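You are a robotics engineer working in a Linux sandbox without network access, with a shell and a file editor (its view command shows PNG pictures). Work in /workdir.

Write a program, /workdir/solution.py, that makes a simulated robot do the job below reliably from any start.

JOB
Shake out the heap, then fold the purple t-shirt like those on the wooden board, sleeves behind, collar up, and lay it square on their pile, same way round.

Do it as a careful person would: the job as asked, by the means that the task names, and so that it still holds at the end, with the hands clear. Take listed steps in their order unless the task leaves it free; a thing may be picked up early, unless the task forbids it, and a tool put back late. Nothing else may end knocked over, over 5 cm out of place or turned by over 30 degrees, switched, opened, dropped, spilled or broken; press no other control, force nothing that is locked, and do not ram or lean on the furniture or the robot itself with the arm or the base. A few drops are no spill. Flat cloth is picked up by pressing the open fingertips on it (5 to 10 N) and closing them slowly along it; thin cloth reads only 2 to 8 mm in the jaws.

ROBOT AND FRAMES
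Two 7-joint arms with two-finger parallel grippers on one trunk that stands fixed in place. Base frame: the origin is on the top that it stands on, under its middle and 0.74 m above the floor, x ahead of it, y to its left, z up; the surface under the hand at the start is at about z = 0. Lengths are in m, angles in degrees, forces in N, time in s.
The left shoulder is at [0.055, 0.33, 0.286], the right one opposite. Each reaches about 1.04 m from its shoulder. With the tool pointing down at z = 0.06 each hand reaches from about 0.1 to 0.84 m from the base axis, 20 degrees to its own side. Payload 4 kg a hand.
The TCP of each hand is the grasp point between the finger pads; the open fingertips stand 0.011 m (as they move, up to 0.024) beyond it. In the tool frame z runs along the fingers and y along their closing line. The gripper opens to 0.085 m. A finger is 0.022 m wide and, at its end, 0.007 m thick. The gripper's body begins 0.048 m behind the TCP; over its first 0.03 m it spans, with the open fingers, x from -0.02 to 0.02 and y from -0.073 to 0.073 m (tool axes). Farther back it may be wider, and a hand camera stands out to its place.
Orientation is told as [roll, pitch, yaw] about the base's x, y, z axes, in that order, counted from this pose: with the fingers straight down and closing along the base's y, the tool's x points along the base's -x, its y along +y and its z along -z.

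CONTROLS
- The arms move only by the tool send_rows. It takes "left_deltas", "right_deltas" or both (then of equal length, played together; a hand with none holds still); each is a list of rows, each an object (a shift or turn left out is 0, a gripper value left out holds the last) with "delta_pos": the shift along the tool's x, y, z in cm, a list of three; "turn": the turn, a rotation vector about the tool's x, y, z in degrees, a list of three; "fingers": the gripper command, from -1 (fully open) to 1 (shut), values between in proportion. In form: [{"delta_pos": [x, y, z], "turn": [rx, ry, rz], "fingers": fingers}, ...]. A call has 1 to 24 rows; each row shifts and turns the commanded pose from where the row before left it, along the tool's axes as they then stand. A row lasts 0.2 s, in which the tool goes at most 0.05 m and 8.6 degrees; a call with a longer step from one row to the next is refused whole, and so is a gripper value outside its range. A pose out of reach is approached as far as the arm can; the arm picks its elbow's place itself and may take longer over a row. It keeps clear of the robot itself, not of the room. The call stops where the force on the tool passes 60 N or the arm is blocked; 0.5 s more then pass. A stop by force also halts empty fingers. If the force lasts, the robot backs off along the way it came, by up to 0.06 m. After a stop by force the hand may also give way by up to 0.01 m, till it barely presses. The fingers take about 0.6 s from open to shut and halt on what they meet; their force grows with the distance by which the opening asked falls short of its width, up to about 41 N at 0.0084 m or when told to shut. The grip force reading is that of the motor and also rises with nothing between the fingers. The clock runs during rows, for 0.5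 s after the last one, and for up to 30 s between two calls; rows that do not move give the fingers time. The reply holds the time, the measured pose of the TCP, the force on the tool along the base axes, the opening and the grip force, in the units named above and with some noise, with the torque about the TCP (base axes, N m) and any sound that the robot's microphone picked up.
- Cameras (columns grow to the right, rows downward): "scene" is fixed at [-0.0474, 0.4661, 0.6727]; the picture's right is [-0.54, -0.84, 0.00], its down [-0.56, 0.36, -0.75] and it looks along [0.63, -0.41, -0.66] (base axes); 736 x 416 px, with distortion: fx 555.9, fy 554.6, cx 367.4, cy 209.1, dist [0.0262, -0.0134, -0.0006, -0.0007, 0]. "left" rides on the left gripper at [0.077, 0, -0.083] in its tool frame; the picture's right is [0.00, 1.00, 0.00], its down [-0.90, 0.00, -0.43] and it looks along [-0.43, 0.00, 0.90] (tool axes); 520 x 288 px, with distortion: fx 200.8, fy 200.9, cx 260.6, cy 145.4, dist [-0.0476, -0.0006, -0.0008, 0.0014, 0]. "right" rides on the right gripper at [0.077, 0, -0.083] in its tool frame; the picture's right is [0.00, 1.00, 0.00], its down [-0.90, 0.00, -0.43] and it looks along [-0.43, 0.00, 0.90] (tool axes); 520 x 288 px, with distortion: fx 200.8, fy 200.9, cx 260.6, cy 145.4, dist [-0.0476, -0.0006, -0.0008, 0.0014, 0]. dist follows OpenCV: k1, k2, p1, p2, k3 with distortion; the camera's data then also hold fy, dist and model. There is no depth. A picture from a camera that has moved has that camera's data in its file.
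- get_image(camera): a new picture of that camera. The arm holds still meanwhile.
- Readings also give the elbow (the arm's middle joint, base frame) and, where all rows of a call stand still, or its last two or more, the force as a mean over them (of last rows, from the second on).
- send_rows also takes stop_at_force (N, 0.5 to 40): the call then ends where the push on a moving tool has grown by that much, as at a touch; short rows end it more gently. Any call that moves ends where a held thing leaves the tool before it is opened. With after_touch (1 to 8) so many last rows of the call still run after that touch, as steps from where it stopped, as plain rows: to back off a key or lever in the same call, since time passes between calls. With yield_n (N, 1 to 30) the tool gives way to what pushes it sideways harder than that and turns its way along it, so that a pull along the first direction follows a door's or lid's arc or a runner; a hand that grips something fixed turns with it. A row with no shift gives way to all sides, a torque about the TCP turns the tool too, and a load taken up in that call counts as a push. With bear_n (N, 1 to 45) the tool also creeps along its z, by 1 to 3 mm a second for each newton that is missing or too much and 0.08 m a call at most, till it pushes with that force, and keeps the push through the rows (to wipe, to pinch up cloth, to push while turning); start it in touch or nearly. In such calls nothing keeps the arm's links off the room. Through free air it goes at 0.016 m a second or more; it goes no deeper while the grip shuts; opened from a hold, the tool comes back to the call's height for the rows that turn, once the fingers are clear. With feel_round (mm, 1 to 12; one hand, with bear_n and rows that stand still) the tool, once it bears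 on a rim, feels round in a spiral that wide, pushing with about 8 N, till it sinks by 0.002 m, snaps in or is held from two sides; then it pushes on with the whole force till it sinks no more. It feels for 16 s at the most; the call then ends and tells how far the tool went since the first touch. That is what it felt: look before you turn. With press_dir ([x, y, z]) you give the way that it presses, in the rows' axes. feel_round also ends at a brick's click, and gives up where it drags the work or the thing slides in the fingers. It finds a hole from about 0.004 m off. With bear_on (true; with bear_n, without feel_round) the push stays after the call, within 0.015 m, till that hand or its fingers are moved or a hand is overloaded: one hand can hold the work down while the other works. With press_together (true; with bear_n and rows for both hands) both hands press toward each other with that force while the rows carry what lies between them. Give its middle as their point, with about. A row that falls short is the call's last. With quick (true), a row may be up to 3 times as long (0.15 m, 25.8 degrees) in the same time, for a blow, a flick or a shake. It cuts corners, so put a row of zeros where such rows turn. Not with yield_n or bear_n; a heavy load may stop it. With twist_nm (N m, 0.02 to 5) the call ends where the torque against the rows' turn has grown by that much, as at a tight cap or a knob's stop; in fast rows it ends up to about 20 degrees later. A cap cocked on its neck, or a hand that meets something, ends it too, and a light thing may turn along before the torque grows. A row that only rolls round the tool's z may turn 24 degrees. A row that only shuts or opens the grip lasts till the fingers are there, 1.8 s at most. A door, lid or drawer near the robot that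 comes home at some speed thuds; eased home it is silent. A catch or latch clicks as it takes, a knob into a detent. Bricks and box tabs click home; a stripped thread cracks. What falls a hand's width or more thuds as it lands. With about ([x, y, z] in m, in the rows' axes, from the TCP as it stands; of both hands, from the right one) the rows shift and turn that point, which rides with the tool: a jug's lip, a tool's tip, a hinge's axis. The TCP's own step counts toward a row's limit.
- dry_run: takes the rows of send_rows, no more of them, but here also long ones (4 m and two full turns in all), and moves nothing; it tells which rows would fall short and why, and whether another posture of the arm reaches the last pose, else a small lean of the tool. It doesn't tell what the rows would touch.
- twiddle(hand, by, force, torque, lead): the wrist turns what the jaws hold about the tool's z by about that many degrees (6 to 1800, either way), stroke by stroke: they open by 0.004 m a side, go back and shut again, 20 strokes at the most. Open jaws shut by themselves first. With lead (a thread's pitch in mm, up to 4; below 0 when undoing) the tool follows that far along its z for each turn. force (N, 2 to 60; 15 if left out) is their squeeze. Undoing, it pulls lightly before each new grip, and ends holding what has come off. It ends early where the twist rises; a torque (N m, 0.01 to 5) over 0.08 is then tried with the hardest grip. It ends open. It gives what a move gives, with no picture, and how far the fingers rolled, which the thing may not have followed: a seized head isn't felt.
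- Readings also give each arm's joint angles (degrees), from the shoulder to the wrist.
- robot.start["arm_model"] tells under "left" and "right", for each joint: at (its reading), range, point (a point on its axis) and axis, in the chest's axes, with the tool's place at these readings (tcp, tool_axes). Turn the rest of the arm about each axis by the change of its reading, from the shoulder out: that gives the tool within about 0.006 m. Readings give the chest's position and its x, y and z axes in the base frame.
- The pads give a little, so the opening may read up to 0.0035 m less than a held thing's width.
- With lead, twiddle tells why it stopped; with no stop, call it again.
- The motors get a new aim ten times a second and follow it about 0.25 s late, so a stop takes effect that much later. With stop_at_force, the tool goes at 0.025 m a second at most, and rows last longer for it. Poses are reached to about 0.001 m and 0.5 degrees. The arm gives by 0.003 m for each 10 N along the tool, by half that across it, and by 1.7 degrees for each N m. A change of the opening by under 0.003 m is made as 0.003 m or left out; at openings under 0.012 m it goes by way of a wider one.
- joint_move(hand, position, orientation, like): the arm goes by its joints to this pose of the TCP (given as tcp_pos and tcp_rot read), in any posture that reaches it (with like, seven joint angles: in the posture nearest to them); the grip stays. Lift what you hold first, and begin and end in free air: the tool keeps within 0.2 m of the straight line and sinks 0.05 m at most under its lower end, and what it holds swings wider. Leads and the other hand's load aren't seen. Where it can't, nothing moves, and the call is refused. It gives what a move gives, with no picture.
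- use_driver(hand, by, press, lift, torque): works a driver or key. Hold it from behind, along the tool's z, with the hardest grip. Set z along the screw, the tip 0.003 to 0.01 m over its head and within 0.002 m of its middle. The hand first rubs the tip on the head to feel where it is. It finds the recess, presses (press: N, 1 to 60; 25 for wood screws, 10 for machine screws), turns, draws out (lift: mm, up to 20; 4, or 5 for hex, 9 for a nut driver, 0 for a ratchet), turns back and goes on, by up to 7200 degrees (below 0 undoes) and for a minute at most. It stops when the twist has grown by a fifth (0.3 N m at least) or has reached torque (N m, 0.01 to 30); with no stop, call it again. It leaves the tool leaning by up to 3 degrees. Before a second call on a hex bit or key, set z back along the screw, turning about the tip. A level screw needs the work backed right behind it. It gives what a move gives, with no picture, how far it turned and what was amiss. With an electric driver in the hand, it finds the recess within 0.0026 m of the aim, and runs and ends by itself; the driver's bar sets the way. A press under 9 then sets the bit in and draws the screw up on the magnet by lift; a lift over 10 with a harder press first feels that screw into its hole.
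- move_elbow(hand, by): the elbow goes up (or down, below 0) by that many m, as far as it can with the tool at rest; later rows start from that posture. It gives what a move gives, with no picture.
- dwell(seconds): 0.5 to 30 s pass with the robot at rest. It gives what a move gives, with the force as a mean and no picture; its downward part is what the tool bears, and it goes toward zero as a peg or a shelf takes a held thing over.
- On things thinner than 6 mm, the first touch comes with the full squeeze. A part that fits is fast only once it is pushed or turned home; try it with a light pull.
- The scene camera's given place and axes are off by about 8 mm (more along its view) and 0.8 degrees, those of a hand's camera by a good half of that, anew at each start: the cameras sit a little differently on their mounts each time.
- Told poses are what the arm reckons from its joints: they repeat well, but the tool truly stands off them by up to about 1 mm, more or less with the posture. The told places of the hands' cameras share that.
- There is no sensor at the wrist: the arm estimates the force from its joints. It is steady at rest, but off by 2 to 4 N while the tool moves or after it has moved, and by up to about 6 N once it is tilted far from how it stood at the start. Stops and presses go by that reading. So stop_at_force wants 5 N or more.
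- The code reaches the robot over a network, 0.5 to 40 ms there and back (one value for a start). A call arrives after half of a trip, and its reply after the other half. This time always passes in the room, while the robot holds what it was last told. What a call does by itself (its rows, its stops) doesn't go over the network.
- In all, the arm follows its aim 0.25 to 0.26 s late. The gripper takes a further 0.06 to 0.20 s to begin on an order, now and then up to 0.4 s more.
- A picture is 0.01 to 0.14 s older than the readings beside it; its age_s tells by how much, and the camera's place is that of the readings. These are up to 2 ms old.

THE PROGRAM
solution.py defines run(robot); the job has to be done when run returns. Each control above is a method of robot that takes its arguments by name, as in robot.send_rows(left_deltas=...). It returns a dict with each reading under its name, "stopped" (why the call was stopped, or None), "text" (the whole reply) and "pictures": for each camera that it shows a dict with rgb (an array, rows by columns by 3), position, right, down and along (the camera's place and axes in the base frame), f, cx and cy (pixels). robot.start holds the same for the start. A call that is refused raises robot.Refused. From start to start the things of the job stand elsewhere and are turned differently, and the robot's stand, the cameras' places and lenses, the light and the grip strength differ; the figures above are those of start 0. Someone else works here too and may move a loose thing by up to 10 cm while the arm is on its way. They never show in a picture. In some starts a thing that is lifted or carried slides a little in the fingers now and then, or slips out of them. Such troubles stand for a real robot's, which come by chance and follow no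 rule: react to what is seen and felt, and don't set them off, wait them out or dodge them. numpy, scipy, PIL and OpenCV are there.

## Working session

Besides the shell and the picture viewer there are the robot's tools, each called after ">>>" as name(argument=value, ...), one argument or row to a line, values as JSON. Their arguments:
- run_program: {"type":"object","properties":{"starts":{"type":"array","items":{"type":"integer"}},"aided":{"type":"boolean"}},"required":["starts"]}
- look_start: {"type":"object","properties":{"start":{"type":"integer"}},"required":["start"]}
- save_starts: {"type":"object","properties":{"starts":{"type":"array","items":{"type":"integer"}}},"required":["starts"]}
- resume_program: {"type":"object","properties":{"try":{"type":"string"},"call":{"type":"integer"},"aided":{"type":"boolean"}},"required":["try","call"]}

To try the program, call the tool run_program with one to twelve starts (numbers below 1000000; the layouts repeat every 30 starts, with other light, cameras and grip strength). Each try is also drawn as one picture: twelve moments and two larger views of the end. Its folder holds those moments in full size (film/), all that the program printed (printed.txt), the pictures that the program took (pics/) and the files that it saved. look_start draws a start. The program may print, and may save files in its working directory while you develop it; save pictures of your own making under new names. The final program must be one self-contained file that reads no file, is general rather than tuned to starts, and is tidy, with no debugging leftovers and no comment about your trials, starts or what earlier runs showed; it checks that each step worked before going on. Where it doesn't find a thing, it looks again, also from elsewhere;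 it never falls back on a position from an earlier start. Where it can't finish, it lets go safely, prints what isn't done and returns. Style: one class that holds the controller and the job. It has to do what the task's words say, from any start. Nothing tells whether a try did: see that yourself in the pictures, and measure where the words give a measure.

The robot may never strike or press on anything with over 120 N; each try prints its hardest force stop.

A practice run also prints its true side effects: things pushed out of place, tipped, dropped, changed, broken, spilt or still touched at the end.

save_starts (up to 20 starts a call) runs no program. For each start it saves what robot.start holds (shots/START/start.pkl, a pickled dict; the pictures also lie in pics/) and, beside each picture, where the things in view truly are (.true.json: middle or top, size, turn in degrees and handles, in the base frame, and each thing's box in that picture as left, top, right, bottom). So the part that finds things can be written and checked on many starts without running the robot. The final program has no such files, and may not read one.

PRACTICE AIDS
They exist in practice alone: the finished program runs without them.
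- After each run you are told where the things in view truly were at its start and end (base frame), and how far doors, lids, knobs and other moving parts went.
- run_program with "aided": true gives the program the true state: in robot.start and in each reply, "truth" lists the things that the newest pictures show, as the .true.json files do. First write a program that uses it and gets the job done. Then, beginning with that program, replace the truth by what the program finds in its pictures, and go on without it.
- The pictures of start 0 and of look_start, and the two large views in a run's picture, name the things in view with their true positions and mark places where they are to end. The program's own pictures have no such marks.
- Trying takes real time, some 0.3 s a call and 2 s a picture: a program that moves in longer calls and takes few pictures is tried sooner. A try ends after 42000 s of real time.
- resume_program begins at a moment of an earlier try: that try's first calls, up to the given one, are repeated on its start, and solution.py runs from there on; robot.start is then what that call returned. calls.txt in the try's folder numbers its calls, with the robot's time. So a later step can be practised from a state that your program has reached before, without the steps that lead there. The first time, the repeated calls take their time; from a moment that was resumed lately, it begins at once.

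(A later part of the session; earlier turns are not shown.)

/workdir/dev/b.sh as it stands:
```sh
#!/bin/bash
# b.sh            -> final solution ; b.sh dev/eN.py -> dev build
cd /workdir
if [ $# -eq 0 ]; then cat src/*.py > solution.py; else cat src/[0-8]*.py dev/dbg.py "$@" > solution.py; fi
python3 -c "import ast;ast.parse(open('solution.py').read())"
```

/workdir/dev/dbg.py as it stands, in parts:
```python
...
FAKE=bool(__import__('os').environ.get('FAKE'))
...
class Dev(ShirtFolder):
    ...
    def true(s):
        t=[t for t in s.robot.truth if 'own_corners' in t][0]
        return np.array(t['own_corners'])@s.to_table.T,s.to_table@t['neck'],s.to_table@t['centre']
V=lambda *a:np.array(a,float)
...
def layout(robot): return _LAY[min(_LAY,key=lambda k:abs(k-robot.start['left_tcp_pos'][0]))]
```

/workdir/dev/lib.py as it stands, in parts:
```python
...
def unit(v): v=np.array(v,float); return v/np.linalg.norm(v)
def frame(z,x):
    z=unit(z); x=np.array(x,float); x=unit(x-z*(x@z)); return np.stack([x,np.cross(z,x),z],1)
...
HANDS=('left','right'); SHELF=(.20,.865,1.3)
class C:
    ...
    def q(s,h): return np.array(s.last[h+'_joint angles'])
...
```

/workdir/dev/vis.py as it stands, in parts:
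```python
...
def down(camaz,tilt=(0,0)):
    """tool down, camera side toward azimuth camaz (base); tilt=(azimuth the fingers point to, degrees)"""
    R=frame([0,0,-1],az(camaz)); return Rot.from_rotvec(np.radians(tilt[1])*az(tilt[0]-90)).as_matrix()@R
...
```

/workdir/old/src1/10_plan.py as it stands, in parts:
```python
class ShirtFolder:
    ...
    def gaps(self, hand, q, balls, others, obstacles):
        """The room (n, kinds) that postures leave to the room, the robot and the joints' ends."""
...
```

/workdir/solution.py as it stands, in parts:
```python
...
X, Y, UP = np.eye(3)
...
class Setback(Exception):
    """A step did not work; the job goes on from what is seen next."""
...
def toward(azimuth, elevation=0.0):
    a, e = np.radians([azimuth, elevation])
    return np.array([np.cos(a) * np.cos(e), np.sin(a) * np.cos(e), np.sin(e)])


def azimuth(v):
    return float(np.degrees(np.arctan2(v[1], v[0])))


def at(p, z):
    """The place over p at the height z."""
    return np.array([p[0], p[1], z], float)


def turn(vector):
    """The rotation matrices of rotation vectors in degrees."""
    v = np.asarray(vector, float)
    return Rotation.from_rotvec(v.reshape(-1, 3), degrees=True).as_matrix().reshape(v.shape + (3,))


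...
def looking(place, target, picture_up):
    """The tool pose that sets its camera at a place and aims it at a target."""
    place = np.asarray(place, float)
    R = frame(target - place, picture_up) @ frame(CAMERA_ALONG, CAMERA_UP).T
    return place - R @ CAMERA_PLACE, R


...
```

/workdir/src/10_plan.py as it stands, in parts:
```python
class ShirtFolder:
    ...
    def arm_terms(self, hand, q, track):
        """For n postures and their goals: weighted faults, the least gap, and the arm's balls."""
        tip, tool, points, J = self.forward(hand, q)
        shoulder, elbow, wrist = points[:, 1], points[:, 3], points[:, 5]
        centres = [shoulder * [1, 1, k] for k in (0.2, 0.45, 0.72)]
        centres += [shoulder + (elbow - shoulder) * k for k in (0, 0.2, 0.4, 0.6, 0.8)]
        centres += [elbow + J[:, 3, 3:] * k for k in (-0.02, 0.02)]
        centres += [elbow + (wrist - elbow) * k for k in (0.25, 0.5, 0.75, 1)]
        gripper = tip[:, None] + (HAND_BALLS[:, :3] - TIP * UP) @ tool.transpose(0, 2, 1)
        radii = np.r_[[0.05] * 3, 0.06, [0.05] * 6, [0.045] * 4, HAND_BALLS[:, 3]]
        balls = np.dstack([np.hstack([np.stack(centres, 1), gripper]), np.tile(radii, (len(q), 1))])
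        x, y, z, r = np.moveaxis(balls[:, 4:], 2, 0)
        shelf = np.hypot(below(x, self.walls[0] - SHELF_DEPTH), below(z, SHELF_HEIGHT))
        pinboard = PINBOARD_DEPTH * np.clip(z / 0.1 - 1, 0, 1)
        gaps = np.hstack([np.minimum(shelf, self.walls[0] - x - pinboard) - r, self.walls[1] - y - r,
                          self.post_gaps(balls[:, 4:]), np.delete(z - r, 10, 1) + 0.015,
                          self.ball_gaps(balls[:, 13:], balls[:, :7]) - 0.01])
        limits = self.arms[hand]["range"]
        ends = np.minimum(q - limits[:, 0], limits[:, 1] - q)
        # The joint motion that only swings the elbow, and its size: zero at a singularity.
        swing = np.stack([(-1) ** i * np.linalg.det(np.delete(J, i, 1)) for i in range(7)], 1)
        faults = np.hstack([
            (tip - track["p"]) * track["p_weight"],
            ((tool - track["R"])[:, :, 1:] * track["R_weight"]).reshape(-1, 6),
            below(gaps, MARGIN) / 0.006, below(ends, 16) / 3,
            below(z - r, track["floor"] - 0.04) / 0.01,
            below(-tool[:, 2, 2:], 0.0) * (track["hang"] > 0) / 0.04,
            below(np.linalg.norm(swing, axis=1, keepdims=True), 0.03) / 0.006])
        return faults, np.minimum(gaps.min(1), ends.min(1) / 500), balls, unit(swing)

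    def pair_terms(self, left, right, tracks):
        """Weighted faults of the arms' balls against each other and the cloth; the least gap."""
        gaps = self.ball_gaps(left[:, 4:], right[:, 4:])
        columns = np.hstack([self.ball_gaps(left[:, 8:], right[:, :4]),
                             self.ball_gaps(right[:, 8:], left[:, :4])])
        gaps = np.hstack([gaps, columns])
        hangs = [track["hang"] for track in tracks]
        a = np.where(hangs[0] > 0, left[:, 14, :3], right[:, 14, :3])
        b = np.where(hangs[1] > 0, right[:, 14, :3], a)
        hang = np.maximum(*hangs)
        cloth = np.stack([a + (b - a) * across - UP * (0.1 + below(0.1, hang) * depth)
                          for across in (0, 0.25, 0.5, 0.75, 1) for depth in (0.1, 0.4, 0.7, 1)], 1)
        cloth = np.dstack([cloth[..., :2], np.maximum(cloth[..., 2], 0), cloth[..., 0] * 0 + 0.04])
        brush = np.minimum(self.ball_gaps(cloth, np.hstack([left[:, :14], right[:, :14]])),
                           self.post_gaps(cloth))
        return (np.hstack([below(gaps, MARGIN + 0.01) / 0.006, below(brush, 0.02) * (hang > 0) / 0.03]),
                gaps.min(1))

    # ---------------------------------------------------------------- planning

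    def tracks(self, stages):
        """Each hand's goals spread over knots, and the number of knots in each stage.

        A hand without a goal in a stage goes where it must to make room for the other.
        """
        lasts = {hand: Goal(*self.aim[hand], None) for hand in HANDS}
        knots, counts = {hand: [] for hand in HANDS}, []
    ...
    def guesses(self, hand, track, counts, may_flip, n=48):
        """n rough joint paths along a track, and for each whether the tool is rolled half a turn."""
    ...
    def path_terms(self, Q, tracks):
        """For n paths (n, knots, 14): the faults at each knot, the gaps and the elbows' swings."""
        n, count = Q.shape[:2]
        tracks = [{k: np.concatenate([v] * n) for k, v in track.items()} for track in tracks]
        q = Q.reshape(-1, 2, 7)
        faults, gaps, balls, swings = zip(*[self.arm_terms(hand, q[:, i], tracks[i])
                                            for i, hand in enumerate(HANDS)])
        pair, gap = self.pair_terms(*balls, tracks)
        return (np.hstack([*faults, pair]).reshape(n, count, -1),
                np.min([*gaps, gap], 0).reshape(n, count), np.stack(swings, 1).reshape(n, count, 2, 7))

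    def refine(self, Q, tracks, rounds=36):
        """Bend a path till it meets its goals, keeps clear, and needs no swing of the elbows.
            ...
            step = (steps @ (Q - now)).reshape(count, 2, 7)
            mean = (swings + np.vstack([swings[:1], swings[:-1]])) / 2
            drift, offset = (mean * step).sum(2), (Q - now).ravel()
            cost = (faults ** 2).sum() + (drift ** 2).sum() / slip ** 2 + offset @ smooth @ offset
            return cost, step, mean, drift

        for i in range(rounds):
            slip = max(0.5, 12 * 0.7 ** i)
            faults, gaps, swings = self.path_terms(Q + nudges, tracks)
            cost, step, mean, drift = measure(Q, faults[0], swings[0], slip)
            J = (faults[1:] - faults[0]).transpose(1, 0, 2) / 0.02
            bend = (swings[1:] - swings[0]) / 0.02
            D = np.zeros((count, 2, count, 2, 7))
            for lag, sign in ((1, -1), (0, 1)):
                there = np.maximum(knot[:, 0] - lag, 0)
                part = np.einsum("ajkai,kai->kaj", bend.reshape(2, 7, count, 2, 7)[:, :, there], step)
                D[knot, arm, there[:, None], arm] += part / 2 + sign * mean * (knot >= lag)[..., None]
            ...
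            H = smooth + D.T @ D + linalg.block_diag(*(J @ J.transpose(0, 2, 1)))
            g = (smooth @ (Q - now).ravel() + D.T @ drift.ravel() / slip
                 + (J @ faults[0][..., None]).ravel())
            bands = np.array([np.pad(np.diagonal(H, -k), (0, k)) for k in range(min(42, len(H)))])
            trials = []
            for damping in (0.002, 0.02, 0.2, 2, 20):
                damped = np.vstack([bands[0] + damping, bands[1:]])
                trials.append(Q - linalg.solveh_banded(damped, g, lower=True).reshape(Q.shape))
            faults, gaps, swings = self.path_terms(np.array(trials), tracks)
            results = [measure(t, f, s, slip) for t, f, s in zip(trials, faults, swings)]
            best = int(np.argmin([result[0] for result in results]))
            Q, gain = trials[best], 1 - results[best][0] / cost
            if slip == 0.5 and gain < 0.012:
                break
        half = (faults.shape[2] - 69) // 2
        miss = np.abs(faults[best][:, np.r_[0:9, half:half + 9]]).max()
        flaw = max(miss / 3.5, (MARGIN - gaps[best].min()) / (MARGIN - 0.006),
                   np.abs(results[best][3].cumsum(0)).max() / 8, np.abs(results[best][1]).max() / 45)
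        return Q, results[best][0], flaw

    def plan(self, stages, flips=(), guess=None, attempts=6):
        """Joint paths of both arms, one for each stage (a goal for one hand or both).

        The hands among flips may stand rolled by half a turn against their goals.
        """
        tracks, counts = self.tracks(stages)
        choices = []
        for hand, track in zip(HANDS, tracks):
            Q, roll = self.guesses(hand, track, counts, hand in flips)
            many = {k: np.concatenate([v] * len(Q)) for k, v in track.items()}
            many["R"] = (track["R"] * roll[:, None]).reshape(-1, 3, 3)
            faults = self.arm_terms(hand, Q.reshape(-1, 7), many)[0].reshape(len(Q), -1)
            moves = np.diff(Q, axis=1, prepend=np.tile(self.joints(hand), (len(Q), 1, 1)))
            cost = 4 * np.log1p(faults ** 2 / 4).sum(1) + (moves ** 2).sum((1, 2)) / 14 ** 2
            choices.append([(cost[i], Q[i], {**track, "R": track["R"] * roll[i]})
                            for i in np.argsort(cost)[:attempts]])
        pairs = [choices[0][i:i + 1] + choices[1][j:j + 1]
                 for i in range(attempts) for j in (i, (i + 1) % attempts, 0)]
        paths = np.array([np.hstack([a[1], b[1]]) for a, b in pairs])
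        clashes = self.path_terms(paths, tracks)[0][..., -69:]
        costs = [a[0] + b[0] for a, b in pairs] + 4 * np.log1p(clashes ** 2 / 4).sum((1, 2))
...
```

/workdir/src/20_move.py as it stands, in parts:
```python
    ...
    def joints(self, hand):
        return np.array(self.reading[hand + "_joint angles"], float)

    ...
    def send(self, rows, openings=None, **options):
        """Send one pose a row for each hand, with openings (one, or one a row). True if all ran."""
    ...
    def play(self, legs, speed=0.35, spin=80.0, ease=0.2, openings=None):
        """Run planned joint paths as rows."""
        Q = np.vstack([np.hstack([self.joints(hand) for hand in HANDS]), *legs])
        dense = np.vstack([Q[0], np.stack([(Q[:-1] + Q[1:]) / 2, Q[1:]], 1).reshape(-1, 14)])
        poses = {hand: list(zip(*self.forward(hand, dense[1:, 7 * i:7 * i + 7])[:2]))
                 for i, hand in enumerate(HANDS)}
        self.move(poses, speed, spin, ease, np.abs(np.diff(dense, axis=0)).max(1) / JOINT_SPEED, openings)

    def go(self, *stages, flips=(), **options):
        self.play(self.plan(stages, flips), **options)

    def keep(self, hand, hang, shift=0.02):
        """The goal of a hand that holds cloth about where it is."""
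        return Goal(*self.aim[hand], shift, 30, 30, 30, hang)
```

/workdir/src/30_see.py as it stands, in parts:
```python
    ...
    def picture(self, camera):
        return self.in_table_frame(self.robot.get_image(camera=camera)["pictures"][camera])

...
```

```bash
cd /workdir && python3 - <<'E'
s=open('src/10_plan.py').read()
s=s.replace('''        return faults, np.minimum(gaps.min(1), ends.min(1) / 500), balls, unit(swing)
''','''        flaw = np.maximum(np.abs(faults[:, :9]).max(1) / 3.5,
                          below(np.minimum(gaps.min(1), ends.min(1) / 500), MARGIN) / (MARGIN - 0.006))
        return faults, flaw, balls, unit(swing)
''').replace('weighted faults, the least gap, and the arm\'s balls."""','''weighted faults, the flaw (over 1: unfit), the balls that
        cover the arm, and the joint motion that only swings the elbow."""''').replace('''        # The joint motion that only swings the elbow, and its size: zero at a singularity.
''','')
a=s.index('        return (np.hstack([below(gaps, MARGIN + 0.01)'); b=s.index('    # ---------------------------------------------------------------- planning')
s=s[:a]+'''        stretch = (np.linalg.norm(left[:, 14, :3] - right[:, 14, :3], axis=1, keepdims=True)
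                   - np.linalg.norm(tracks[0]["p"] - tracks[1]["p"], axis=1, keepdims=True))
        faults = np.hstack([below(gaps, MARGIN + 0.01) / 0.006, below(brush, 0.02) * (hang > 0) / 0.03,
                            np.maximum(stretch / 0.003, -stretch / 0.02) * (np.minimum(*hangs) > 0)])
        return faults, below(gaps.min(1), MARGIN) / (MARGIN - 0.006)

'''+s[b:]
s=s.replace('against each other and the cloth; the least gap.','against each other and the cloth, and the flaw.')
s=s.replace('''        faults, gaps, balls, swings = zip(*[self.arm_terms(hand, q[:, i], tracks[i])
                                            for i, hand in enumerate(HANDS)])
        pair, gap = self.pair_terms(*balls, tracks)
        return (np.hstack([*faults, pair]).reshape(n, count, -1),
                np.min([*gaps, gap], 0).reshape(n, count), np.stack(swings, 1).reshape(n, count, 2, 7))''','''        faults, flaws, balls, swings = zip(*[self.arm_terms(hand, q[:, i], tracks[i])
                                             for i, hand in enumerate(HANDS)])
        pair, flaw = self.pair_terms(*balls, tracks)
        return (np.hstack([*faults, pair]).reshape(n, count, -1),
                np.max([*flaws, flaw], 0).reshape(n, count), np.stack(swings, 1).reshape(n, count, 2, 7))''').replace('the faults at each knot, the gaps and','the faults and flaws at each knot, and')
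s=s.replace('faults, gaps, swings = self.path_terms(Q + nudges','faults, _, swings = self.path_terms(Q + nudges').replace('faults, gaps, swings = self.path_terms(np.array','faults, flaws, swings = self.path_terms(np.array')
a=s.index('        half = (faults'); b=s.index('    def plan(')
s=s[:a]+'''        cost, step, _, drift = results[best]
        self.flaws = flaws[best], faults[best]
        return Q, cost, max(flaws[best].max(), np.abs(drift.cumsum(0)).max() / 8, np.abs(step).max() / 45)

'''+s[b:]
a=s.index('    def plan(')
s=s[:a]+'''    def plan(self, stages, flips=(), attempts=6):
        """Joint paths of both arms, one for each stage (a goal for one hand or both).

        The hands among flips may stand rolled by half a turn against their goals.
        """
        tracks, counts = self.tracks(stages)
        choices = []
        for hand, track in zip(HANDS, tracks):
            Q, roll = self.guesses(hand, track, counts, hand in flips)
            many = {k: np.concatenate([v] * len(Q)) for k, v in track.items()}
            many["R"] = (track["R"] * roll[:, None]).reshape(-1, 3, 3)
            faults = self.arm_terms(hand, Q.reshape(-1, 7), many)[0].reshape(len(Q), -1)
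            moves = np.diff(Q, axis=1, prepend=np.tile(self.joints(hand), (len(Q), 1, 1)))
            cost = 4 * np.log1p(faults ** 2 / 4).sum(1) + (moves ** 2).sum((1, 2)) / 14 ** 2
            balls = self.arm_terms(hand, Q.reshape(-1, 7), many)[2].reshape(len(Q), len(Q[0]), -1, 4)
            choices.append([(cost[i], Q[i], {**track, "R": track["R"] * roll[i]}, balls[i])
                            for i in np.argsort(cost)[:attempts]])
        pairs = [(a, b) for a in choices[0] for b in choices[1]]
        costs = [a[0] + b[0] + 4 * np.log1p(self.pair_terms(a[3], b[3], tracks)[0] ** 2 / 4).sum()
                 for a, b in pairs]
        costs, results = np.reshape(costs, (attempts, attempts)), []
        while len(results) < attempts:
            i, j = np.unravel_index(costs.argmin(), costs.shape)
            a, b = choices[0][i], choices[1][j]
            Q, cost, flaw = self.refine(np.hstack([a[1], b[1]]), [a[2], b[2]])
            results.append((max(flaw, 0.6), cost, Q, self.flaws))
            costs[i] *= 2
            costs[:, j] *= 2
            flaw, cost, Q, self.flaws = min(results, key=lambda result: result[:2])
            if flaw < 0.6 + 0.08 * len(results):
                break
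        self.verdict = flaw, cost, len(results)
        if flaw > 1:
            raise Setback("there is no room for a move")
        return np.split(Q, np.cumsum(counts)[:-1])

'''
s=s.replace('''            faults = self.arm_terms(hand, Q.reshape(-1, 7), many)[0].reshape(len(Q), -1)
''','''            faults, _, balls, _ = self.arm_terms(hand, Q.reshape(-1, 7), many)
            faults, balls = faults.reshape(len(Q), -1), balls.reshape(len(Q), len(Q[0]), -1, 4)
''').replace('''            balls = self.arm_terms(hand, Q.reshape(-1, 7), many)[2].reshape(len(Q), len(Q[0]), -1, 4)
''','')
open('src/10_plan.py','w').write(s)
E
cat >> dev/dbg.py <<'E'
_PILES={0:(-.323,-.239,-115),1:(-.23,-.138,-120),2:(-.381,-.341,-141),5:(-.264,-.25,-141),6:(-.229,-.127,-124),7:(-.307,-.239,-128),8:(-.381,-.271,-125),9:(-.398,-.305,-144),10:(-.334,-.318,-122),17:(-.392,-.324,-134),3:(-.42,-.35,-147)}
def pile_of(L):
    x,y,a=_PILES[L]; return turn(45*UP)@V(x,y,.047),a+135.
def why(c):
    fl,fa=c.flaws; k=fl.argmax(); n=(fa.shape[1]-70)//2
    names=['p']*3+['R']*6+['rwall']*19+['lwall']*19+['post']*19+['table']*18+['self']*10+['lim']*7+['floor']*19+['up','sing']
    names=['L'+x for x in names]+['R'+x for x in names]+['arms']*19+['col']*30+['brush']*20+['span']
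    o=np.argsort(-np.abs(fa[k]))[:4]; return f'knot {k}/{len(fl)} '+' '.join(f'{names[i]}{i-names.index(names[i])}:{fa[k,i]:.1f}' for i in o)
E
cat > dev/k1.py <<'E'
def exp(robot):
    c=Dev(robot); L=layout(robot); pc,pa=pile_of(L); u=toward(pa); v=toward(pa+90)
    X1=c.walls[0]-.07; X0=X1-.33; Yh=min(c.walls[1]-.14,.33)
    print('pile',pc,pa)
    G=lambda p,az,sh=.04,h=.5,t=60:Goal(V(*p),down(az),sh,t,t,t,h)
    for route in _os.environ.get('ROUTE','RL'):
        st=[{'left':Goal(V(X0,Yh,.1),down(90),.001,8,1,20,0,True),'right':Goal(V(X1,Yh,.1),down(90),.001,8,1,20,0,True)},
            {'left':Goal(V(X0,Yh,.0),down(90),.001,8,1,20),'right':Goal(V(X1,Yh,0),down(90),.001,8,1,20)},
            {'left':G((X0,Yh-.1,.3),90,.01),'right':G((X1,Yh-.1,.3),90,.01)}]
        if route=='R':
            W=[((.08,.2,.6),(.38,.08,.6),70),((.12,.12,.85),(.25,-.15,.75),30),((.12,-.03,.98),(.22,-.3,.82),20),((.06,-.15,.98),(.2,-.42,.85),30),((-.1,-.17,.93),(.16,-.35,.82),60)]
        else:
            W=[((.0,.2,.6),(.33,.2,.6),90),((-.12,.13,.8),(.18,.2,.88),100),((-.3,.06,.9),(0,.15,.98),110),((-.42,-.05,.9),(-.14,.08,.98),120),((-.42,-.22,.85),(-.14,-.1,.95),110)]
        st+=[{'left':G(l,a),'right':G(r,a)} for l,r,a in W]
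        def over(y,z,sh,t): return {h:G(pc+u*s*.165+v*y+UP*z,pa+90,sh,max(z,.01),t) for h,s in zip(HANDS,(-1,1))}
        st+=[over(.08,.52,.01,60),over(-.05,.39,.002,50),over(-.14,.29,.002,40),over(.0,.16,.002,30),over(.14,.02,.001,15)]
        try: legs=c.plan(st,HANDS)
        except Setback: print(route,'FAIL',why(c)); continue
        print(route,'ok',why(c))
        if _os.environ.get('V'):
            for l in legs: print(l[-1].round())
E
dev/b.sh dev/k1.py; export OMP_NUM_THREADS=1 OPENBLAS_NUM_THREADS=1; time V=1 python3 dev/fake.py 0
```

```text
walls [0.502 0.584] 43.99999999999999
pile [-0.059 -0.397  0.047] 20.0
  plan flaw 0.95 cost 548 tries 5 in 3.7s
R ok knot 9/66 RR2:3.3 Rrwall12:2.6 RR3:1.1 RR0:0.8
[-121.  -27. -124.  126.  -41.   54.  -23.   34.   31.    1.  111.   24.   15.  144.]
[-129.  -41. -136.  130.  -59.   42.   -4.   24.   45.   -9.  104.   26.   17.  155.]
[ -95.   -4. -122.  104.  -20.   83.  -62.   34.   12.   -7.   94.   23.   67.  159.]
[ -87.   18. -132.   70.  -21.  101.  -70.   32.  -20.  -13.   75.   21.   95.  159.]
[ -84.   18. -143.   50.  -27.   82.  -62.   15.  -49.  -34.   63.   26.  101.  150.]
[ -75.   10. -140.   50.  -49.   63.  -71.   -6.  -54.  -27.   53.   46.  103.  153.]
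[ -82.   -8. -127.   33.  -84.   75.  -85.  -22.  -52.  -17.   47.   63.  102.  151.]
[ -54.   -6. -135.   33.  -70.   78. -133.   42.  -57.  -33.   47.   21.  103.  146.]
[ -41.  -34. -135.   21.  -51.   98. -159.   66.  -53.  -35.   76.   -8.  102.  132.]
[ -40.  -48. -131.   19.  -47.   84. -159.   95.  -21.  -39.   91.  -30.  108.  160.]
[ -42.  -59. -130.   18.  -47.   70. -159.   78.  -25.  -66.  104.  -41.   99.  123.]
[ -33.  -59. -130.   34.  -44.   84. -159.   52.  -32.  -79.  119.  -31.   83.  126.]
[ -24.  -60. -131.   63.  -46.   78. -160.   18.  -46. -103.  130.  -40.   55.  149.]
  plan flaw 0.91 cost 341 tries 4 in 3.6s
L ok knot 9/65 RR2:3.2 Rrwall11:2.2 RR3:-1.3 LR3:-1.1
[ 24.  23.  16. 126. -34.  50. -32.  48.  66.  30.  41.  -6. 100.  43.]
[ 25.  37.   9. 129. -40.  31. -21.  46.  72.  29.  44. -11.  91.  37.]
[ 39.  -5.  11. 112. -22.  74. -66.  70.  33.  46.  74.   6.  88.  25.]
[  37.  -31.    2.   78.  -21.  101. -100.   96.    0.   40.   56.   23.  101.    6.]
[  43.  -40.   15.   62.  -48.  101. -131.  112.   -8.    5.   49.   63.   83.  -15.]
[  52.  -40.   13.   47.  -67.   99. -154.  121.   -8.    9.   47.   47.   59.  -22.]
[  46.  -41.   -3.   36.  -76.   94. -159.  130.   -0.    4.   38.   39.   58.  -33.]
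[  24.  -42.  -21.   33.  -83.   88. -159.  138.  -10.    2.   49.   25.   57.  -58.]
[ -10.  -49.  -51.   43.  -91.   99. -159.  152.  -20.   17.   76.  -19.  106.  -69.]
[ -23.  -60.  -63.   41. -100.   89. -159.  152.  -16.  -14.   92.  -13.   95.  -95.]
[ -28.  -71.  -67.   40. -106.   75. -159.  155.   -9.  -31.  104.  -13.   76. -112.]
[ -19.  -75.  -69.   55.  -98.   95. -159.  149.   -1.  -26.  123.    0.   62. -109.]
[  -8.  -86.  -73.   74.  -93.  102. -159.  133.   24.  -13.  130.   12.   41.  -92.]
real	0m8.448s
user	0m7.662s
sys	0m0.574s
```

```bash
cd /workdir && cat >> src/20_move.py <<'E'
    def pinch(self, hands, opening, height=0.0):
        """Press the open fingertips down to a height, and shut them slowly along it."""
        widths = np.r_[np.linspace(opening, 0, 5), 0, 0]
        poses = {}
        for hand in hands:
            p, R = self.aim[hand]
            level = frame(R[:, 2], np.cross(at(R[:, 1], 0), R[:, 2]))
            level = frame(np.cross(level[:, 0], unit(at(R[:, 1], 0))), level[:, 0])
            poses[hand] = [(at(p, height) + level[:, 2] * tip_setback(w) + 2e-4 * (i % 2) * UP, level)
                           for i, w in enumerate(np.r_[opening, opening, widths[:-1]])]
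        self.send(poses, {hand: np.r_[opening, opening, widths[1:]] for hand in hands})

    def let_go(self, hands, opening=0.03):
        self.send({hand: [(self.aim[hand][0] + 2e-4 * (i % 2) * UP, self.aim[hand][1]) for i in range(3)]
                   for hand in hands}, {hand: opening for hand in hands})

    def shake(self, hands, stroke, times=3):
        shares = [0.5, 1, 0, -1] + [0, 1, 0, -1] * (times - 1) + [-0.4, 0]
        self.send({hand: [(self.aim[hand][0] + stroke * share, self.aim[hand][1]) for share in shares]
                   for hand in hands}, quick=True)

E
cat > dev/x.py <<'E'
def H(p,az,sh=.02,hang=.6,t=60,lean=0,to=0): return Goal(V(*p),down(az,lean,to),sh,t,t,t,hang)
def grab(c,pts,keep={},then=(),w=.05,z=.001,look=True):
    st=[{**keep,**{h:Goal(at(p,.09),down(a+90),.003,10,2,20,0,True) for h,(p,a) in pts.items()}},
        {**keep,**{h:Goal(at(p,.015),down(a+90),.001,10,1,20) for h,(p,a) in pts.items()}}]
    legs=c.plan(st+list(then),tuple(pts))
    c.play(legs[:2],openings={h:w for h in pts})
    c.pinch(list(pts),w,z)
    return legs[2:]
def view(c,cams,keep={}):
    c.go({**keep,**{h:Goal(*looking(V(*p),V(*t),toward(a)),.04,25,12,8,0,True) for h,(p,t,a) in cams.items()}},openings={h:.085 for h in cams})
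    return [c.picture(h) for h in cams]
def truth(c,fake):
    return (np.array([at(p,0) for p in fake]),V(0,0,0),V(0,0,0)) if FAKE else c.true()
def pair(mid,az,span,z,sh=.02,hang=.6,t=60,lean=0,to=0):
    return {h:H(at(mid,z)+toward(az)*s*span/2,az+90*s,sh,hang,t) for h,s in zip(HANDS,(1,-1))}
def overview(c):
    return view(c,{'left':((.08,.28,.55),(.12,.25,0),-10),'right':((.27,.03,.55),(.27,.07,0),80)})
def to_ab(c):
    own,neck,mid=c.true()
    s=own[2]; d=unit(at(s-mid,0)); g=s-d*.015; a=azimuth(d)
    top=V(.25,.14,.88)
    legs=grab(c,{'left':(g,a+90)},w=.06,z=.002,then=[{'left':H((.2,.2,.4),a,.05,.4)},{'left':H(top,a,.01,.8,90,80,0)},{'left':H((.03,.3,.6),a,.01,.6,90,50,0)}])
    c.play(legs[:2],speed=.3); c.shake(['left'],V(.0,.03,.03),2); c.play(legs[2:],speed=.22,ease=.4)
    k={'left':c.keep('left',.6)}
    view(c,{'right':((.3,.05,.35),(.25,.12,0),130)},k); c.picture('scene')
    own,neck,mid=truth(c,[(.24,.15)]*4); d=unit(at(c.aim['left'][0]-own[0],0)); a=azimuth(d)
    legs=grab(c,{'right':(own[0]+d*.012,a+90)},k,z=.002,then=[{'left':H((.1,.27,.8),0,.02,.7,90),'right':H((.33,.05,.35),a,.02,.35)},
        {'left':H((.2,.2,.8),0,.01,.7,90),'right':H((.38,.0,.5),a,.02,.4)},
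        {'left':H((.0,.3,.55),0,.01,.55,90),'right':H((.12,.04,.3),a,.02,.3)},{'left':H((.0,.3,.55),0,.01,.55,90),'right':H((.03,.14,.12),a,.02,.1)}])
    c.play(legs[:2],speed=.3); c.picture('scene'); c.play(legs[2:],speed=.22); c.let_go(['right'])
    k={'left':c.keep('left',.55)}
    view(c,{'right':((.3,.08,.35),(.22,.17,0),150)},k); c.picture('scene')
    own,neck,mid=truth(c,[(.2,.2)]*4); d=unit(at(c.aim['left'][0]-own[3],0)); a=azimuth(d)
    m=V(.12,.14,0); n=toward(30)
    legs=grab(c,{'right':(own[3]+d*.012,a+90)},k,z=.002,then=[pair(m+n*.05,120,.45,.55,.05),pair(m,120,.66,.68,.01),pair(m,120,.66,.6,.01),pair(m+n*.2,120,.6,.38,.01,.38),pair(m+n*.27,120,.45,.08,.01,.08,40)])
    c.play(legs[:2],speed=.3); c.shake(HANDS,n*.04+UP*.03); c.picture('scene'); c.picture('left'); c.picture('right'); c.play(legs[2:],speed=.22); c.let_go(HANDS)
    overview(c); c.picture('scene')
def hem_lay(c):
    own,neck,mid=truth(c,[(.24,-.04),(.02,.33),(0,0),(0,0)]); m=V(.13,.16,0); n=toward(30)
    l,r=sorted(own[:2],key=lambda p:-p@toward(120)); e=unit(at(l-r,0)); f=np.cross(e,UP)
    legs=grab(c,{'left':(l+(f-e)*.012,azimuth(f-e)),'right':(r+(f+e)*.012,azimuth(f+e))},then=[pair(m+n*.1,120,.38,.4,.03,.4),pair(m+n*.2,120,.42,.76,.01,.7),pair(m+n*.27,120,.42,.68,.01,.68),pair(m+n*.02,120,.42,.38,.01,.38),pair(m,120,.42,.06,.01,.06,40)])
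    c.play(legs[:2],speed=.3); c.shake(HANDS,n*.04+UP*.03); c.picture('scene'); c.picture('left'); c.picture('right'); c.play(legs[2:],speed=.22); c.let_go(HANDS)
    overview(c); c.picture('scene')
E
cat > dev/e6.py <<'E'
def exp(robot):
    c=Dev(robot)
    try: to_ab(c); hem_lay(c)
    except Setback: print(why(c)); raise
E
dev/b.sh dev/x.py dev/e6.py; export OMP_NUM_THREADS=1 OPENBLAS_NUM_THREADS=1; time python3 dev/fake.py 5 | cut -c1-200
```

```text
walls [0.544 0.634] 45.00000000000001
  plan flaw 0.60 cost 93 tries 1 in 0.4s
#1 t2.7 rt1 send l[0.25  0.344 0.039] q[27, 40, -11, 109, 8, 30, -142] Fz0.0 w0.0853 r[0.244 0.206 0.286] q[46, 18, -2, 89, -2, 79, 134] Fz0.0 w0.0853  
#2 t4.8 rt1 send l[0.25  0.344 0.026] q[27, 41, -10, 109, 8, 28, -142] Fz0.0 w0.0853  
#3 t9.9 rt1 send l[0.224 0.143 0.878] q[49, -16, -20, 67, -153, -43, -162] Fz0.0 w0.0853 r[0.329 0.264 0.275] q[41, 23, 3, 83, 0, 75, 133] Fz0.0 w0.0853  
  posture off [ 7.  1.  3.  0.  6. -1. -4.  0. -0.  0.  0. -0.  0. -0.]
#4 t12.4 rt1 send l[0.224 0.143 0.878] q[51, -15, -19, 67, -151, -43, -163] Fz0.0 w0.0853  
#5 t15.1 rt1 send l[0.013 0.292 0.615] q[50, -37, -16, 90, -155, -86, -155] Fz0.0 w0.0853 r[0.266 0.272 0.282] q[46, 23, 0, 83, 0, 75, 133] Fz0.0 w0.0853  
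  posture off [ 6.  1. -0. -0.  5. -2. -5.  0. -0.  0. -0. -0.  0. -0.]
  plan flaw 0.60 cost 5 tries 1 in 0.1s
#6 t17.0 rt1 send l[0.013 0.292 0.615] q[50, -37, -16, 90, -155, -86, -155] Fz0.0 w0.0853 r[0.324 0.07  0.267] q[15, -4, 20, 130, -36, 65, 116] Fz0.0 w0.0853  
#7 pic right own [[0.141, 0.337, 0.004], [0.129, 0.444, 0.002], [0.263, 0.334, 0.012], [0.078, 0.371, 0.001]] neck [0.194 0.536 0.004] open 0.12
#8 pic scene own [[0.141, 0.337, 0.004], [0.129, 0.444, 0.002], [0.263, 0.334, 0.012], [0.078, 0.371, 0.001]] neck [0.194 0.536 0.004] open 0.12
  plan flaw 0.60 cost 46 tries 1 in 0.4s
#9 t19.3 rt2 send l[0.016 0.291 0.62 ] q[47, -30, -18, 81, -156, -95, -155] Fz0.0 w0.0853 r[0.228 0.159 0.039] q[56, 35, -1, 119, 9, 32, 31] Fz0.0 w0.0853  
#10 t21.4 rt2 send r[0.228 0.159 0.025] q[56, 37, 0, 119, 9, 29, 30] Fz0.0 w0.0853  
#11 t24.9 rt2 send l[0.177 0.197 0.807] q[43, -13, -28, 54, -152, -78, -159] Fz0.0 w0.0853 r[ 0.369 -0.003  0.516] q[40, -26, 4, 90, 11, 96, -112] Fz0.0 w0.0853  
#12 pic scene own [[0.141, 0.337, 0.004], [0.129, 0.444, 0.002], [0.263, 0.334, 0.012], [0.078, 0.371, 0.001]] neck [0.194 0.536 0.004] open 0.12
#13 t28.2 rt2 send l[-0.011  0.291  0.57 ] q[43, -29, -19, 85, -159, -101, -159] Fz0.0 w0.0853 r[0.036 0.144 0.141] q[56, 32, -18, 102, -9, 54, -151] Fz0.0 w0.0853  
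#14 t29.3 rt2 send r[0.036 0.144 0.141] q[56, 32, -18, 102, -9, 54, -151] Fz0.0 w0.0853  
  plan flaw 0.65 cost 14 tries 1 in 0.1s
#15 t31.4 rt2 send l[-0.011  0.291  0.57 ] q[43, -29, -19, 85, -159, -101, -159] Fz0.0 w0.0853 r[0.295 0.111 0.228] q[4, 7, 1, 130, -46, 59, -160] Fz0.0 w0.0853  
#16 pic right own [[0.141, 0.337, 0.004], [0.129, 0.444, 0.002], [0.263, 0.334, 0.012], [0.078, 0.371, 0.001]] neck [0.194 0.536 0.004] open 0.12
#17 pic scene own [[0.141, 0.337, 0.004], [0.129, 0.444, 0.002], [0.263, 0.334, 0.012], [0.078, 0.371, 0.001]] neck [0.194 0.536 0.004] open 0.12
  plan flaw 0.60 cost 112 tries 1 in 0.5s
#18 t33.9 rt2 send l[-0.009  0.292  0.57 ] q[46, -28, -19, 85, -158, -101, -154] Fz0.0 w0.0853 r[0.189 0.206 0.039] q[52, 37, -8, 113, 10, 30, -137] Fz0.0 w0.0853  
#19 t36.0 rt2 send r[0.189 0.205 0.026] q[52, 39, -7, 114, 10, 28, -137] Fz0.0 w0.0853  
#20 t39.5 rt2 send l[-0.063  0.422  0.691] q[79, -47, 5, 72, -146, -101, -48] Fz0.0 w0.0853 r[ 0.265 -0.149  0.69 ] q[18, -53, -25, 75, 23, 100, -61] Fz0.0 w0.0853  
#21 t42.8 rt2 send l[-0.063  0.422  0.691] q[80, -47, 4, 72, -146, -101, -48] Fz0.0 w0.0853 r[ 0.265 -0.149  0.69 ] q[19, -53, -25, 75, 24, 100, -61] Fz0.0 w0.0853  
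#22 pic scene own [[0.141, 0.337, 0.004], [0.129, 0.444, 0.002], [0.263, 0.334, 0.012], [0.078, 0.371, 0.001]] neck [0.194 0.536 0.004] open 0.12
#23 pic left own [[0.141, 0.337, 0.004], [0.129, 0.444, 0.002], [0.263, 0.334, 0.012], [0.078, 0.371, 0.001]] neck [0.194 0.536 0.004] open 0.12
#24 pic right own [[0.141, 0.337, 0.004], [0.129, 0.444, 0.002], [0.263, 0.334, 0.012], [0.078, 0.371, 0.001]] neck [0.194 0.536 0.004] open 0.12
#25 t46.7 rt2 send l[0.235 0.47  0.106] q[155, -46, 117, 113, -122, -45, -53] Fz0.0 w0.0853 r[0.459 0.082 0.104] q[31, 23, 7, 126, 24, 35, -32] Fz0.0 w0.0853  
#26 t47.8 rt2 send l[0.235 0.47  0.106] q[155, -46, 117, 113, -122, -45, -53] Fz0.0 w0.0853 r[0.459 0.082 0.104] q[31, 23, 7, 126, 24, 35, -32] Fz0.0 w0.0853  
  plan flaw 0.60 cost 18 tries 1 in 0.1s
#27 t51.5 rt3 send l[0.075 0.253 0.438] q[146, -43, 24, 108, -136, -100, 104] Fz0.0 w0.0853 r[0.267 0.014 0.435] q[42, -36, -7, 111, 2, 76, -14] Fz0.0 w0.0853  
#28 pic left own [[0.141, 0.337, 0.004], [0.129, 0.444, 0.002], [0.263, 0.334, 0.012], [0.078, 0.371, 0.001]] neck [0.194 0.536 0.004] open 0.12
#29 pic right own [[0.141, 0.337, 0.004], [0.129, 0.444, 0.002], [0.263, 0.334, 0.012], [0.078, 0.371, 0.001]] neck [0.194 0.536 0.004] open 0.12
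#30 pic scene own [[0.141, 0.337, 0.004], [0.129, 0.444, 0.002], [0.263, 0.334, 0.012], [0.078, 0.371, 0.001]] neck [0.194 0.536 0.004] open 0.12
  plan flaw 0.79 cost 450 tries 3 in 1.7s
#31 t54.4 rt4 send l[0.039 0.331 0.039] q[158, -46, 123, 138, -127, -36, 78] Fz0.0 w0.0853 r[ 0.237 -0.016  0.037] q[87, 36, 22, 136, -6, 33, 32] Fz0.0 w0.0853  
#32 t56.5 rt4 send l[0.039 0.331 0.024] q[159, -48, 127, 139, -121, -32, 75] Fz0.0 w0.0853 r[ 0.237 -0.017  0.023] q[87, 39, 21, 136, -7, 29, 31] Fz0.0 w0.0853  
#33 t61.8 rt4 send l[0.178 0.443 0.763] q[111, -21, 56, 42, -163, -92, 20] Fz0.0 w0.0853 r[0.401 0.088 0.746] q[91, 42, 98, 48, 44, 108, -24] Fz0.0 w0.0853  
#34 t62.5 rt4 send l[0.18  0.446 0.771] q[112, -22, 57, 41, -163, -92, 20] Fz0.0 w0.0853 r[0.403 0.094 0.751] q[86, 45, 98, 47, 46, 108, -23] Fz0.0 w0.0853  
  posture off [-2.  1.  1.  0. -3.  0.  1.  1. -3. -8.  0.  7.  3. -3.]
#35 t65.8 rt4 send l[0.18  0.446 0.771] q[106, -18, 64, 41, -175, -91, 25] Fz0.0 w0.0853 r[0.403 0.094 0.751] q[86, 45, 96, 47, 47, 108, -24] Fz0.0 w0.0853  
#36 pic scene own [[0.141, 0.337, 0.004], [0.129, 0.444, 0.002], [0.263, 0.334, 0.012], [0.078, 0.371, 0.001]] neck [0.194 0.536 0.004] open 0.12
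#37 pic left own [[0.141, 0.337, 0.004], [0.129, 0.444, 0.002], [0.263, 0.334, 0.012], [0.078, 0.371, 0.001]] neck [0.194 0.536 0.004] open 0.12
#38 pic right own [[0.141, 0.337, 0.004], [0.129, 0.444, 0.002], [0.263, 0.334, 0.012], [0.078, 0.371, 0.001]] neck [0.194 0.536 0.004] open 0.12
#39 t71.1 rt4 send l[0.031 0.356 0.106] q[155, -39, 126, 123, -157, -57, -28] Fz0.0 w0.0853 r[0.217 0.002 0.094] q[114, 78, 57, 99, -16, 94, -67] Fz0.0 w0.0853  
#40 t71.8 rt4 send l[0.029 0.355 0.084] q[155, -42, 128, 125, -156, -52, -29] Fz0.0 w0.0853 r[0.216 0.003 0.074] q[113, 79, 56, 99, -19, 93, -66] Fz0.0 w0.0853  
  posture off [  1.   1.   2.  -0.  -2.   1.   2.  -7. -13. -18.  -0.   9.  -8. -18.]
#41 t72.9 rt4 send l[0.029 0.355 0.084] q[155, -42, 128, 125, -156, -52, -29] Fz0.0 w0.0853 r[0.216 0.003 0.074] q[113, 79, 56, 99, -19, 93, -66] Fz0.0 w0.0853  
  plan flaw 0.60 cost 42 tries 1 in 0.1s
#42 t77.0 rt5 send l[0.077 0.248 0.428] q[150, -44, 24, 110, -135, -101, 100] Fz0.0 w0.0853 r[0.271 0.048 0.445] q[161, 35, 159, 103, -22, 91, 11] Fz0.0 w0.0853  
#43 pic left own [[0.141, 0.337, 0.004], [0.129, 0.444, 0.002], [0.263, 0.334, 0.012], [0.078, 0.371, 0.001]] neck [0.194 0.536 0.004] open 0.12
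#44 pic right own [[0.141, 0.337, 0.004], [0.129, 0.444, 0.002], [0.263, 0.334, 0.012], [0.078, 0.371, 0.001]] neck [0.194 0.536 0.004] open 0.12
#45 pic scene own [[0.141, 0.337, 0.004], [0.129, 0.444, 0.002], [0.263, 0.334, 0.012], [0.078, 0.371, 0.001]] neck [0.194 0.536 0.004] open 0.12
real	0m5.199s
user	0m4.506s
sys	0m0.469s
```

```bash
cd /workdir && python3 - <<'E'
s=open('src/10_plan.py').read()
s=s.replace('''below(ends, 16) / 3,
''','''below(ends, 16) / 3, below(ends, 70) / 90,
            below(q[:, 5:6], 15) / 50,
''')
open('src/10_plan.py','w').write(s)
s=open('dev/dbg.py').read()
s=s.replace("['lim']*7+","['lim']*7+['mid']*7+['q6']+")
open('dev/dbg.py','w').write(s)
E
dev/b.sh dev/x.py dev/e6.py; export OMP_NUM_THREADS=1 OPENBLAS_NUM_THREADS=1; for i in 5 0 2 8 10 1; do echo L$i; python3 dev/fake.py $i | grep -E "plan|knot|ERR|off" | cut -c1-100 | tr '\n' ';' | sed 's/  plan flaw//g'; echo; done
```

```text
L5
 0.60 cost 135 tries 1 in 0.4s;  posture off [ 7.  1.  3.  0.  6. -1. -4.  0. -0.  0.  0. -0.  0.  0.];  posture off [ 5.  1. -2. -0.  6. -2. -7.  0. -0.  0.  0. -0.  0.  0.]; 0.60 cost 32 tries 1 in 0.1s; 0.60 cost 147 tries 1 in 0.5s; 0.65 cost 44 tries 1 in 0.1s; 0.60 cost 257 tries 1 in 0.5s;  posture off [ 3.  0.  4.  0. -7.  1.  6.  1.  0.  1.  0. -1. -0.  1.]; 0.60 cost 25 tries 1 in 0.1s;  posture off [ 5. -1.  2.  0.  2. -1. -3. -1. -0. -0. -0. -0. -0.  0.]; 0.80 cost 469 tries 4 in 2.3s;  posture off [ 2.  3.  4. -0. -5. -3.  5.  0.  0.  0. -0. -0.  0.  0.];  posture off [-5.  1. -2. -0. -3. -0.  1.  0. -2. -7.  0.  6.  2. -3.];  posture off [  9.   7.  16.   0.  -9.   7.  12.  -6. -11. -16.  -0.   9.  -7. -16.]; 0.67 cost 48 tries 2 in 0.3s;
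L0
 0.60 cost 94 tries 1 in 0.4s;  posture off [ 6.  1.  0. -0.  4. -4.  0.  0. -0.  1.  0. -0.  0.  0.]; 0.60 cost 15 tries 1 in 0.1s; 0.60 cost 119 tries 1 in 0.4s; 0.72 cost 27 tries 2 in 0.2s; 0.60 cost 136 tries 1 in 0.5s;  posture off [-3.  0. -5. -0.  5. -1. -5. -1.  0. -2. -0.  0.  1. -0.]; 0.60 cost 23 tries 1 in 0.1s; 0.68 cost 254 tries 2 in 1.3s;  posture off [  5. -15.  18.  -0. -10.  16.  16.  -2.  -2.  -4.  -0.   2.  -1.  -4.]; 0.60 cost 31 tries 1 in 0.1s;
L2
 0.60 cost 48 tries 1 in 0.4s; 0.60 cost 13 tries 1 in 0.1s; 0.60 cost 76 tries 1 in 0.5s; 0.65 cost 20 tries 1 in 0.1s; 1.77 cost 714 tries 6 in 2.5s;knot 34/41 Lp1:-6.2 Llwall10:4.4 span0:2.6 Rp1:-1.0;  File "<string>", line 574, in plan;  File "<string>", line 419, in plan;ERR Setback('there is no room for a move');
L8
 0.70 cost 205 tries 2 in 0.9s;  posture off [-2. -0. -3.  0.  5.  1. -5.  0. -0.  0.  0. -0. -0. -0.];  posture off [12. -2.  5. -0. 10. -3. -6.  0. -0.  0.  0. -0. -0.  0.];  posture off [ 9. -3. -2.  0.  8. -6. -9.  0. -0.  0.  0. -0. -0.  0.]; 0.60 cost 43 tries 1 in 0.1s; 0.60 cost 261 tries 1 in 0.4s;  posture off [ 1. -0. -0. -0.  1. -1. -1. -6.  4. -9.  0.  4. -7. -3.];  posture off [ 2. -1.  1. -0.  2. -1. -1. -9. -3. -1.  0. -4. -1.  7.];  posture off [ 2. -1. -0. -0.  1. -1. -2. -6.  2. -9.  0.  5. -2. -5.]; 0.60 cost 63 tries 1 in 0.1s; 0.85 cost 462 tries 4 in 1.9s;  posture off [ 3.  1.  5. -0. -1.  3.  1.  5. -0.  6.  0. -3. -2.  3.]; 0.78 cost 61 tries 3 in 0.3s; 1.04 cost 596 tries 6 in 3.2s;knot 11/43 Llim3:4.5 Rlim3:4.4 LR4:3.5 Lsing0:2.7;  File "<string>", line 574, in plan;  File "<string>", line 419, in plan;ERR Setback('there is no room for a move');
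L10
 0.60 cost 55 tries 1 in 0.4s;  posture off [14.  1.  9.  0.  4.  3. -1.  0. -0.  1.  0. -0.  0.  0.];  posture off [12.  6.  1.  0.  4. 10. -6.  0. -0.  1.  0. -0.  0.  0.]; 0.60 cost 12 tries 1 in 0.1s; 0.60 cost 73 tries 1 in 0.4s; 0.65 cost 21 tries 1 in 0.1s; 0.60 cost 147 tries 1 in 0.5s;  posture off [ 4.  1.  6.  0. -6. -0.  5.  1. -0.  1.  0. -1. -0.  1.]; 0.60 cost 14 tries 1 in 0.1s; 0.86 cost 431 tries 4 in 2.1s;  posture off [ 6. -0.  3.  0.  3. -0. -1.  1. -3. -7.  0.  7.  3. -3.];  posture off [ 17.   4.  23.   1. -11.   5.  15.  -6. -11. -16.  -0.   8.  -7. -16.]; 0.65 cost 50 tries 1 in 0.2s;
L1
 0.60 cost 39 tries 1 in 0.5s;  posture off [-4. -0. -2. -0. -2.  1.  1. -0. -0. -0.  0.  0. -0. -0.]; 0.60 cost 10 tries 1 in 0.1s; 0.60 cost 117 tries 1 in 0.4s;  posture off [ -1.   0.   0.   0.  -0.   0.   0.  -7.   4. -11.   0.   5.  -8.  -4.];  posture off [ -3.   0.  -2.  -0.  -1.   0.   0. -12.  -4.  -1.   0.  -6.  -1.   9.];  posture off [ -3.   1.  -0.   0.  -2.   1.   2.  -9.   2. -12.   0.   7.  -3.  -7.]; 0.60 cost 15 tries 1 in 0.1s; 0.60 cost 161 tries 1 in 0.5s;  posture off [ 0.  1.  1.  0. -1. -1.  1.  4. -0.  5.  0. -3. -2.  3.]; 0.60 cost 23 tries 1 in 0.1s; 0.86 cost 450 tries 4 in 2.3s;  posture off [ 1. -0.  1.  0.  0. -0. -0.  0. -3. -9.  0.  8.  3. -3.];  posture off [  4.   0.   6.   0.  -3.   1.   3.  -5. -10. -14.  -0.   7.  -6. -14.]; 0.61 cost 47 tries 1 in 0.1s;
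```

>>> run_program(
  starts=[0,1,5,10,7,12],
  aided=true,
)

```text
start 0: the program ran to its end; ended at 106 s after 43 calls; force stops 0; side effects: none; picture: runs/010_start0/film.png
truly, at the start (base frame, m): daisy t-shirt middle [0.36, 0.194, 0.044], its own corners (two of the hem, then the upper outer ends) [[0.3, 0.12, 0.004], [0.354, 0.215, 0.002], [0.396, 0.046, 0.012], [0.269, 0.186, 0.001]], the middle of its top edge [0.46, 0.251, 0.004], 12% lying open
truly, at the end (base frame, m): daisy t-shirt middle [0.297, -0.007, 0.016], its own corners (two of the hem, then the upper outer ends) [[0.15, -0.181, 0.063], [0.256, 0.217, 0.052], [0.438, 0.179, 0.001], [0.374, -0.262, 0.011]], the middle of its top edge [0.478, -0.058, 0.01], 44% lying open

start 1: the program ran to its end; ended at 76 s after 30 calls; force stops 0; side effects: none; picture: runs/010_start1/film.png
truly, at the start (base frame, m): daisy t-shirt middle [0.413, 0.259, 0.044], its own corners (two of the hem, then the upper outer ends) [[0.363, 0.18, 0.004], [0.405, 0.279, 0.002], [0.467, 0.118, 0.012], [0.324, 0.241, 0.001]], the middle of its top edge [0.506, 0.328, 0.004], 12% lying open
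truly, at the end (base frame, m): daisy t-shirt middle [0.383, -0.126, 0.027], its own corners (two of the hem, then the upper outer ends) [[0.308, -0.362, 0.002], [0.381, -0.265, 0.002], [0.521, 0.205, 0.011], [0.259, -0.233, 0.001]], the middle of its top edge [0.469, 0.039, 0.002], 21% lying open
ERR Setback('there is no room for a move')

start 5: the program ran to its end; ended at 104 s after 39 calls; force stops 0; side effects: daisy tee is still touched; picture: runs/010_start5/film.png
truly, at the start (base frame, m): daisy t-shirt middle [0.408, 0.201, 0.044], its own corners (two of the hem, then the upper outer ends) [[0.338, 0.138, 0.004], [0.405, 0.223, 0.002], [0.422, 0.05, 0.012], [0.317, 0.207, 0.001]], the middle of its top edge [0.516, 0.242, 0.004], 12% lying open
truly, at the end (base frame, m): daisy t-shirt middle [0.289, -0.027, 0.12], its own corners (two of the hem, then the upper outer ends) [[0.186, -0.186, 0.402], [0.283, 0.217, 0.369], [0.415, 0.157, 0.001], [0.368, -0.228, 0.002]], the middle of its top edge [0.468, -0.091, 0.002], 35% lying open
ERR Setback('a move was cut short: out of reach')

start 10: the program ran to its end; ended at 68 s after 30 calls; force stops 0; side effects: none; picture: runs/010_start10/film.png
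truly, at the start (base frame, m): daisy t-shirt middle [0.418, 0.151, 0.044], its own corners (two of the hem, then the upper outer ends) [[0.361, 0.076, 0.004], [0.411, 0.172, 0.002], [0.459, 0.005, 0.012], [0.328, 0.141, 0.001]], the middle of its top edge [0.516, 0.211, 0.004], 12% lying open
truly, at the end (base frame, m): daisy t-shirt middle [0.397, -0.102, 0.028], its own corners (two of the hem, then the upper outer ends) [[0.411, -0.21, 0.003], [0.388, -0.184, 0.002], [0.545, 0.201, 0.043], [0.404, -0.264, 0.039]], the middle of its top edge [0.345, -0.022, 0.002], 21% lying open
ERR Setback('there is no room for a move')

start 7: the program ran to its end; ended at 63 s after 25 calls; force stops 0; side effects: daisy tee is still touched; picture: runs/010_start7/film.png
truly, at the start (base frame, m): daisy t-shirt middle [0.311, 0.276, 0.044], its own corners (two of the hem, then the upper outer ends) [[0.252, 0.202, 0.004], [0.304, 0.297, 0.002], [0.349, 0.129, 0.012], [0.22, 0.267, 0.001]], the middle of its top edge [0.41, 0.334, 0.004], 12% lying open
truly, at the end (base frame, m): daisy t-shirt middle [0.39, -0.141, 0.045], its own corners (two of the hem, then the upper outer ends) [[0.301, -0.333, 0.007], [0.319, -0.191, 0.002], [0.506, 0.181, 0.139], [0.375, -0.28, 0.137]], the middle of its top edge [0.399, -0.047, 0.002], 20% lying open
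ERR Setback('a move was cut short: stopped in row 17 (left hand): the arm was blocked (upper arm on something outside); the commanded pose is now the measured one')

start 12: the program ran to its end; ended at 106 s after 39 calls; force stops 0; side effects: daisy tee is still touched; picture: runs/010_start12/film.png
truly, at the start (base frame, m): daisy t-shirt middle [0.406, 0.276, 0.044], its own corners (two of the hem, then the upper outer ends) [[0.327, 0.225, 0.004], [0.407, 0.298, 0.002], [0.396, 0.125, 0.012], [0.318, 0.297, 0.001]], the middle of its top edge [0.519, 0.3, 0.004], 12% lying open
truly, at the end (base frame, m): daisy t-shirt middle [0.298, -0.046, 0.116], its own corners (two of the hem, then the upper outer ends) [[0.196, -0.182, 0.383], [0.283, 0.218, 0.372], [0.39, 0.185, 0.001], [0.307, -0.296, 0.001]], the middle of its top edge [0.466, -0.09, 0.016], 36% lying open
ERR Setback('a move was cut short: out of reach')
```

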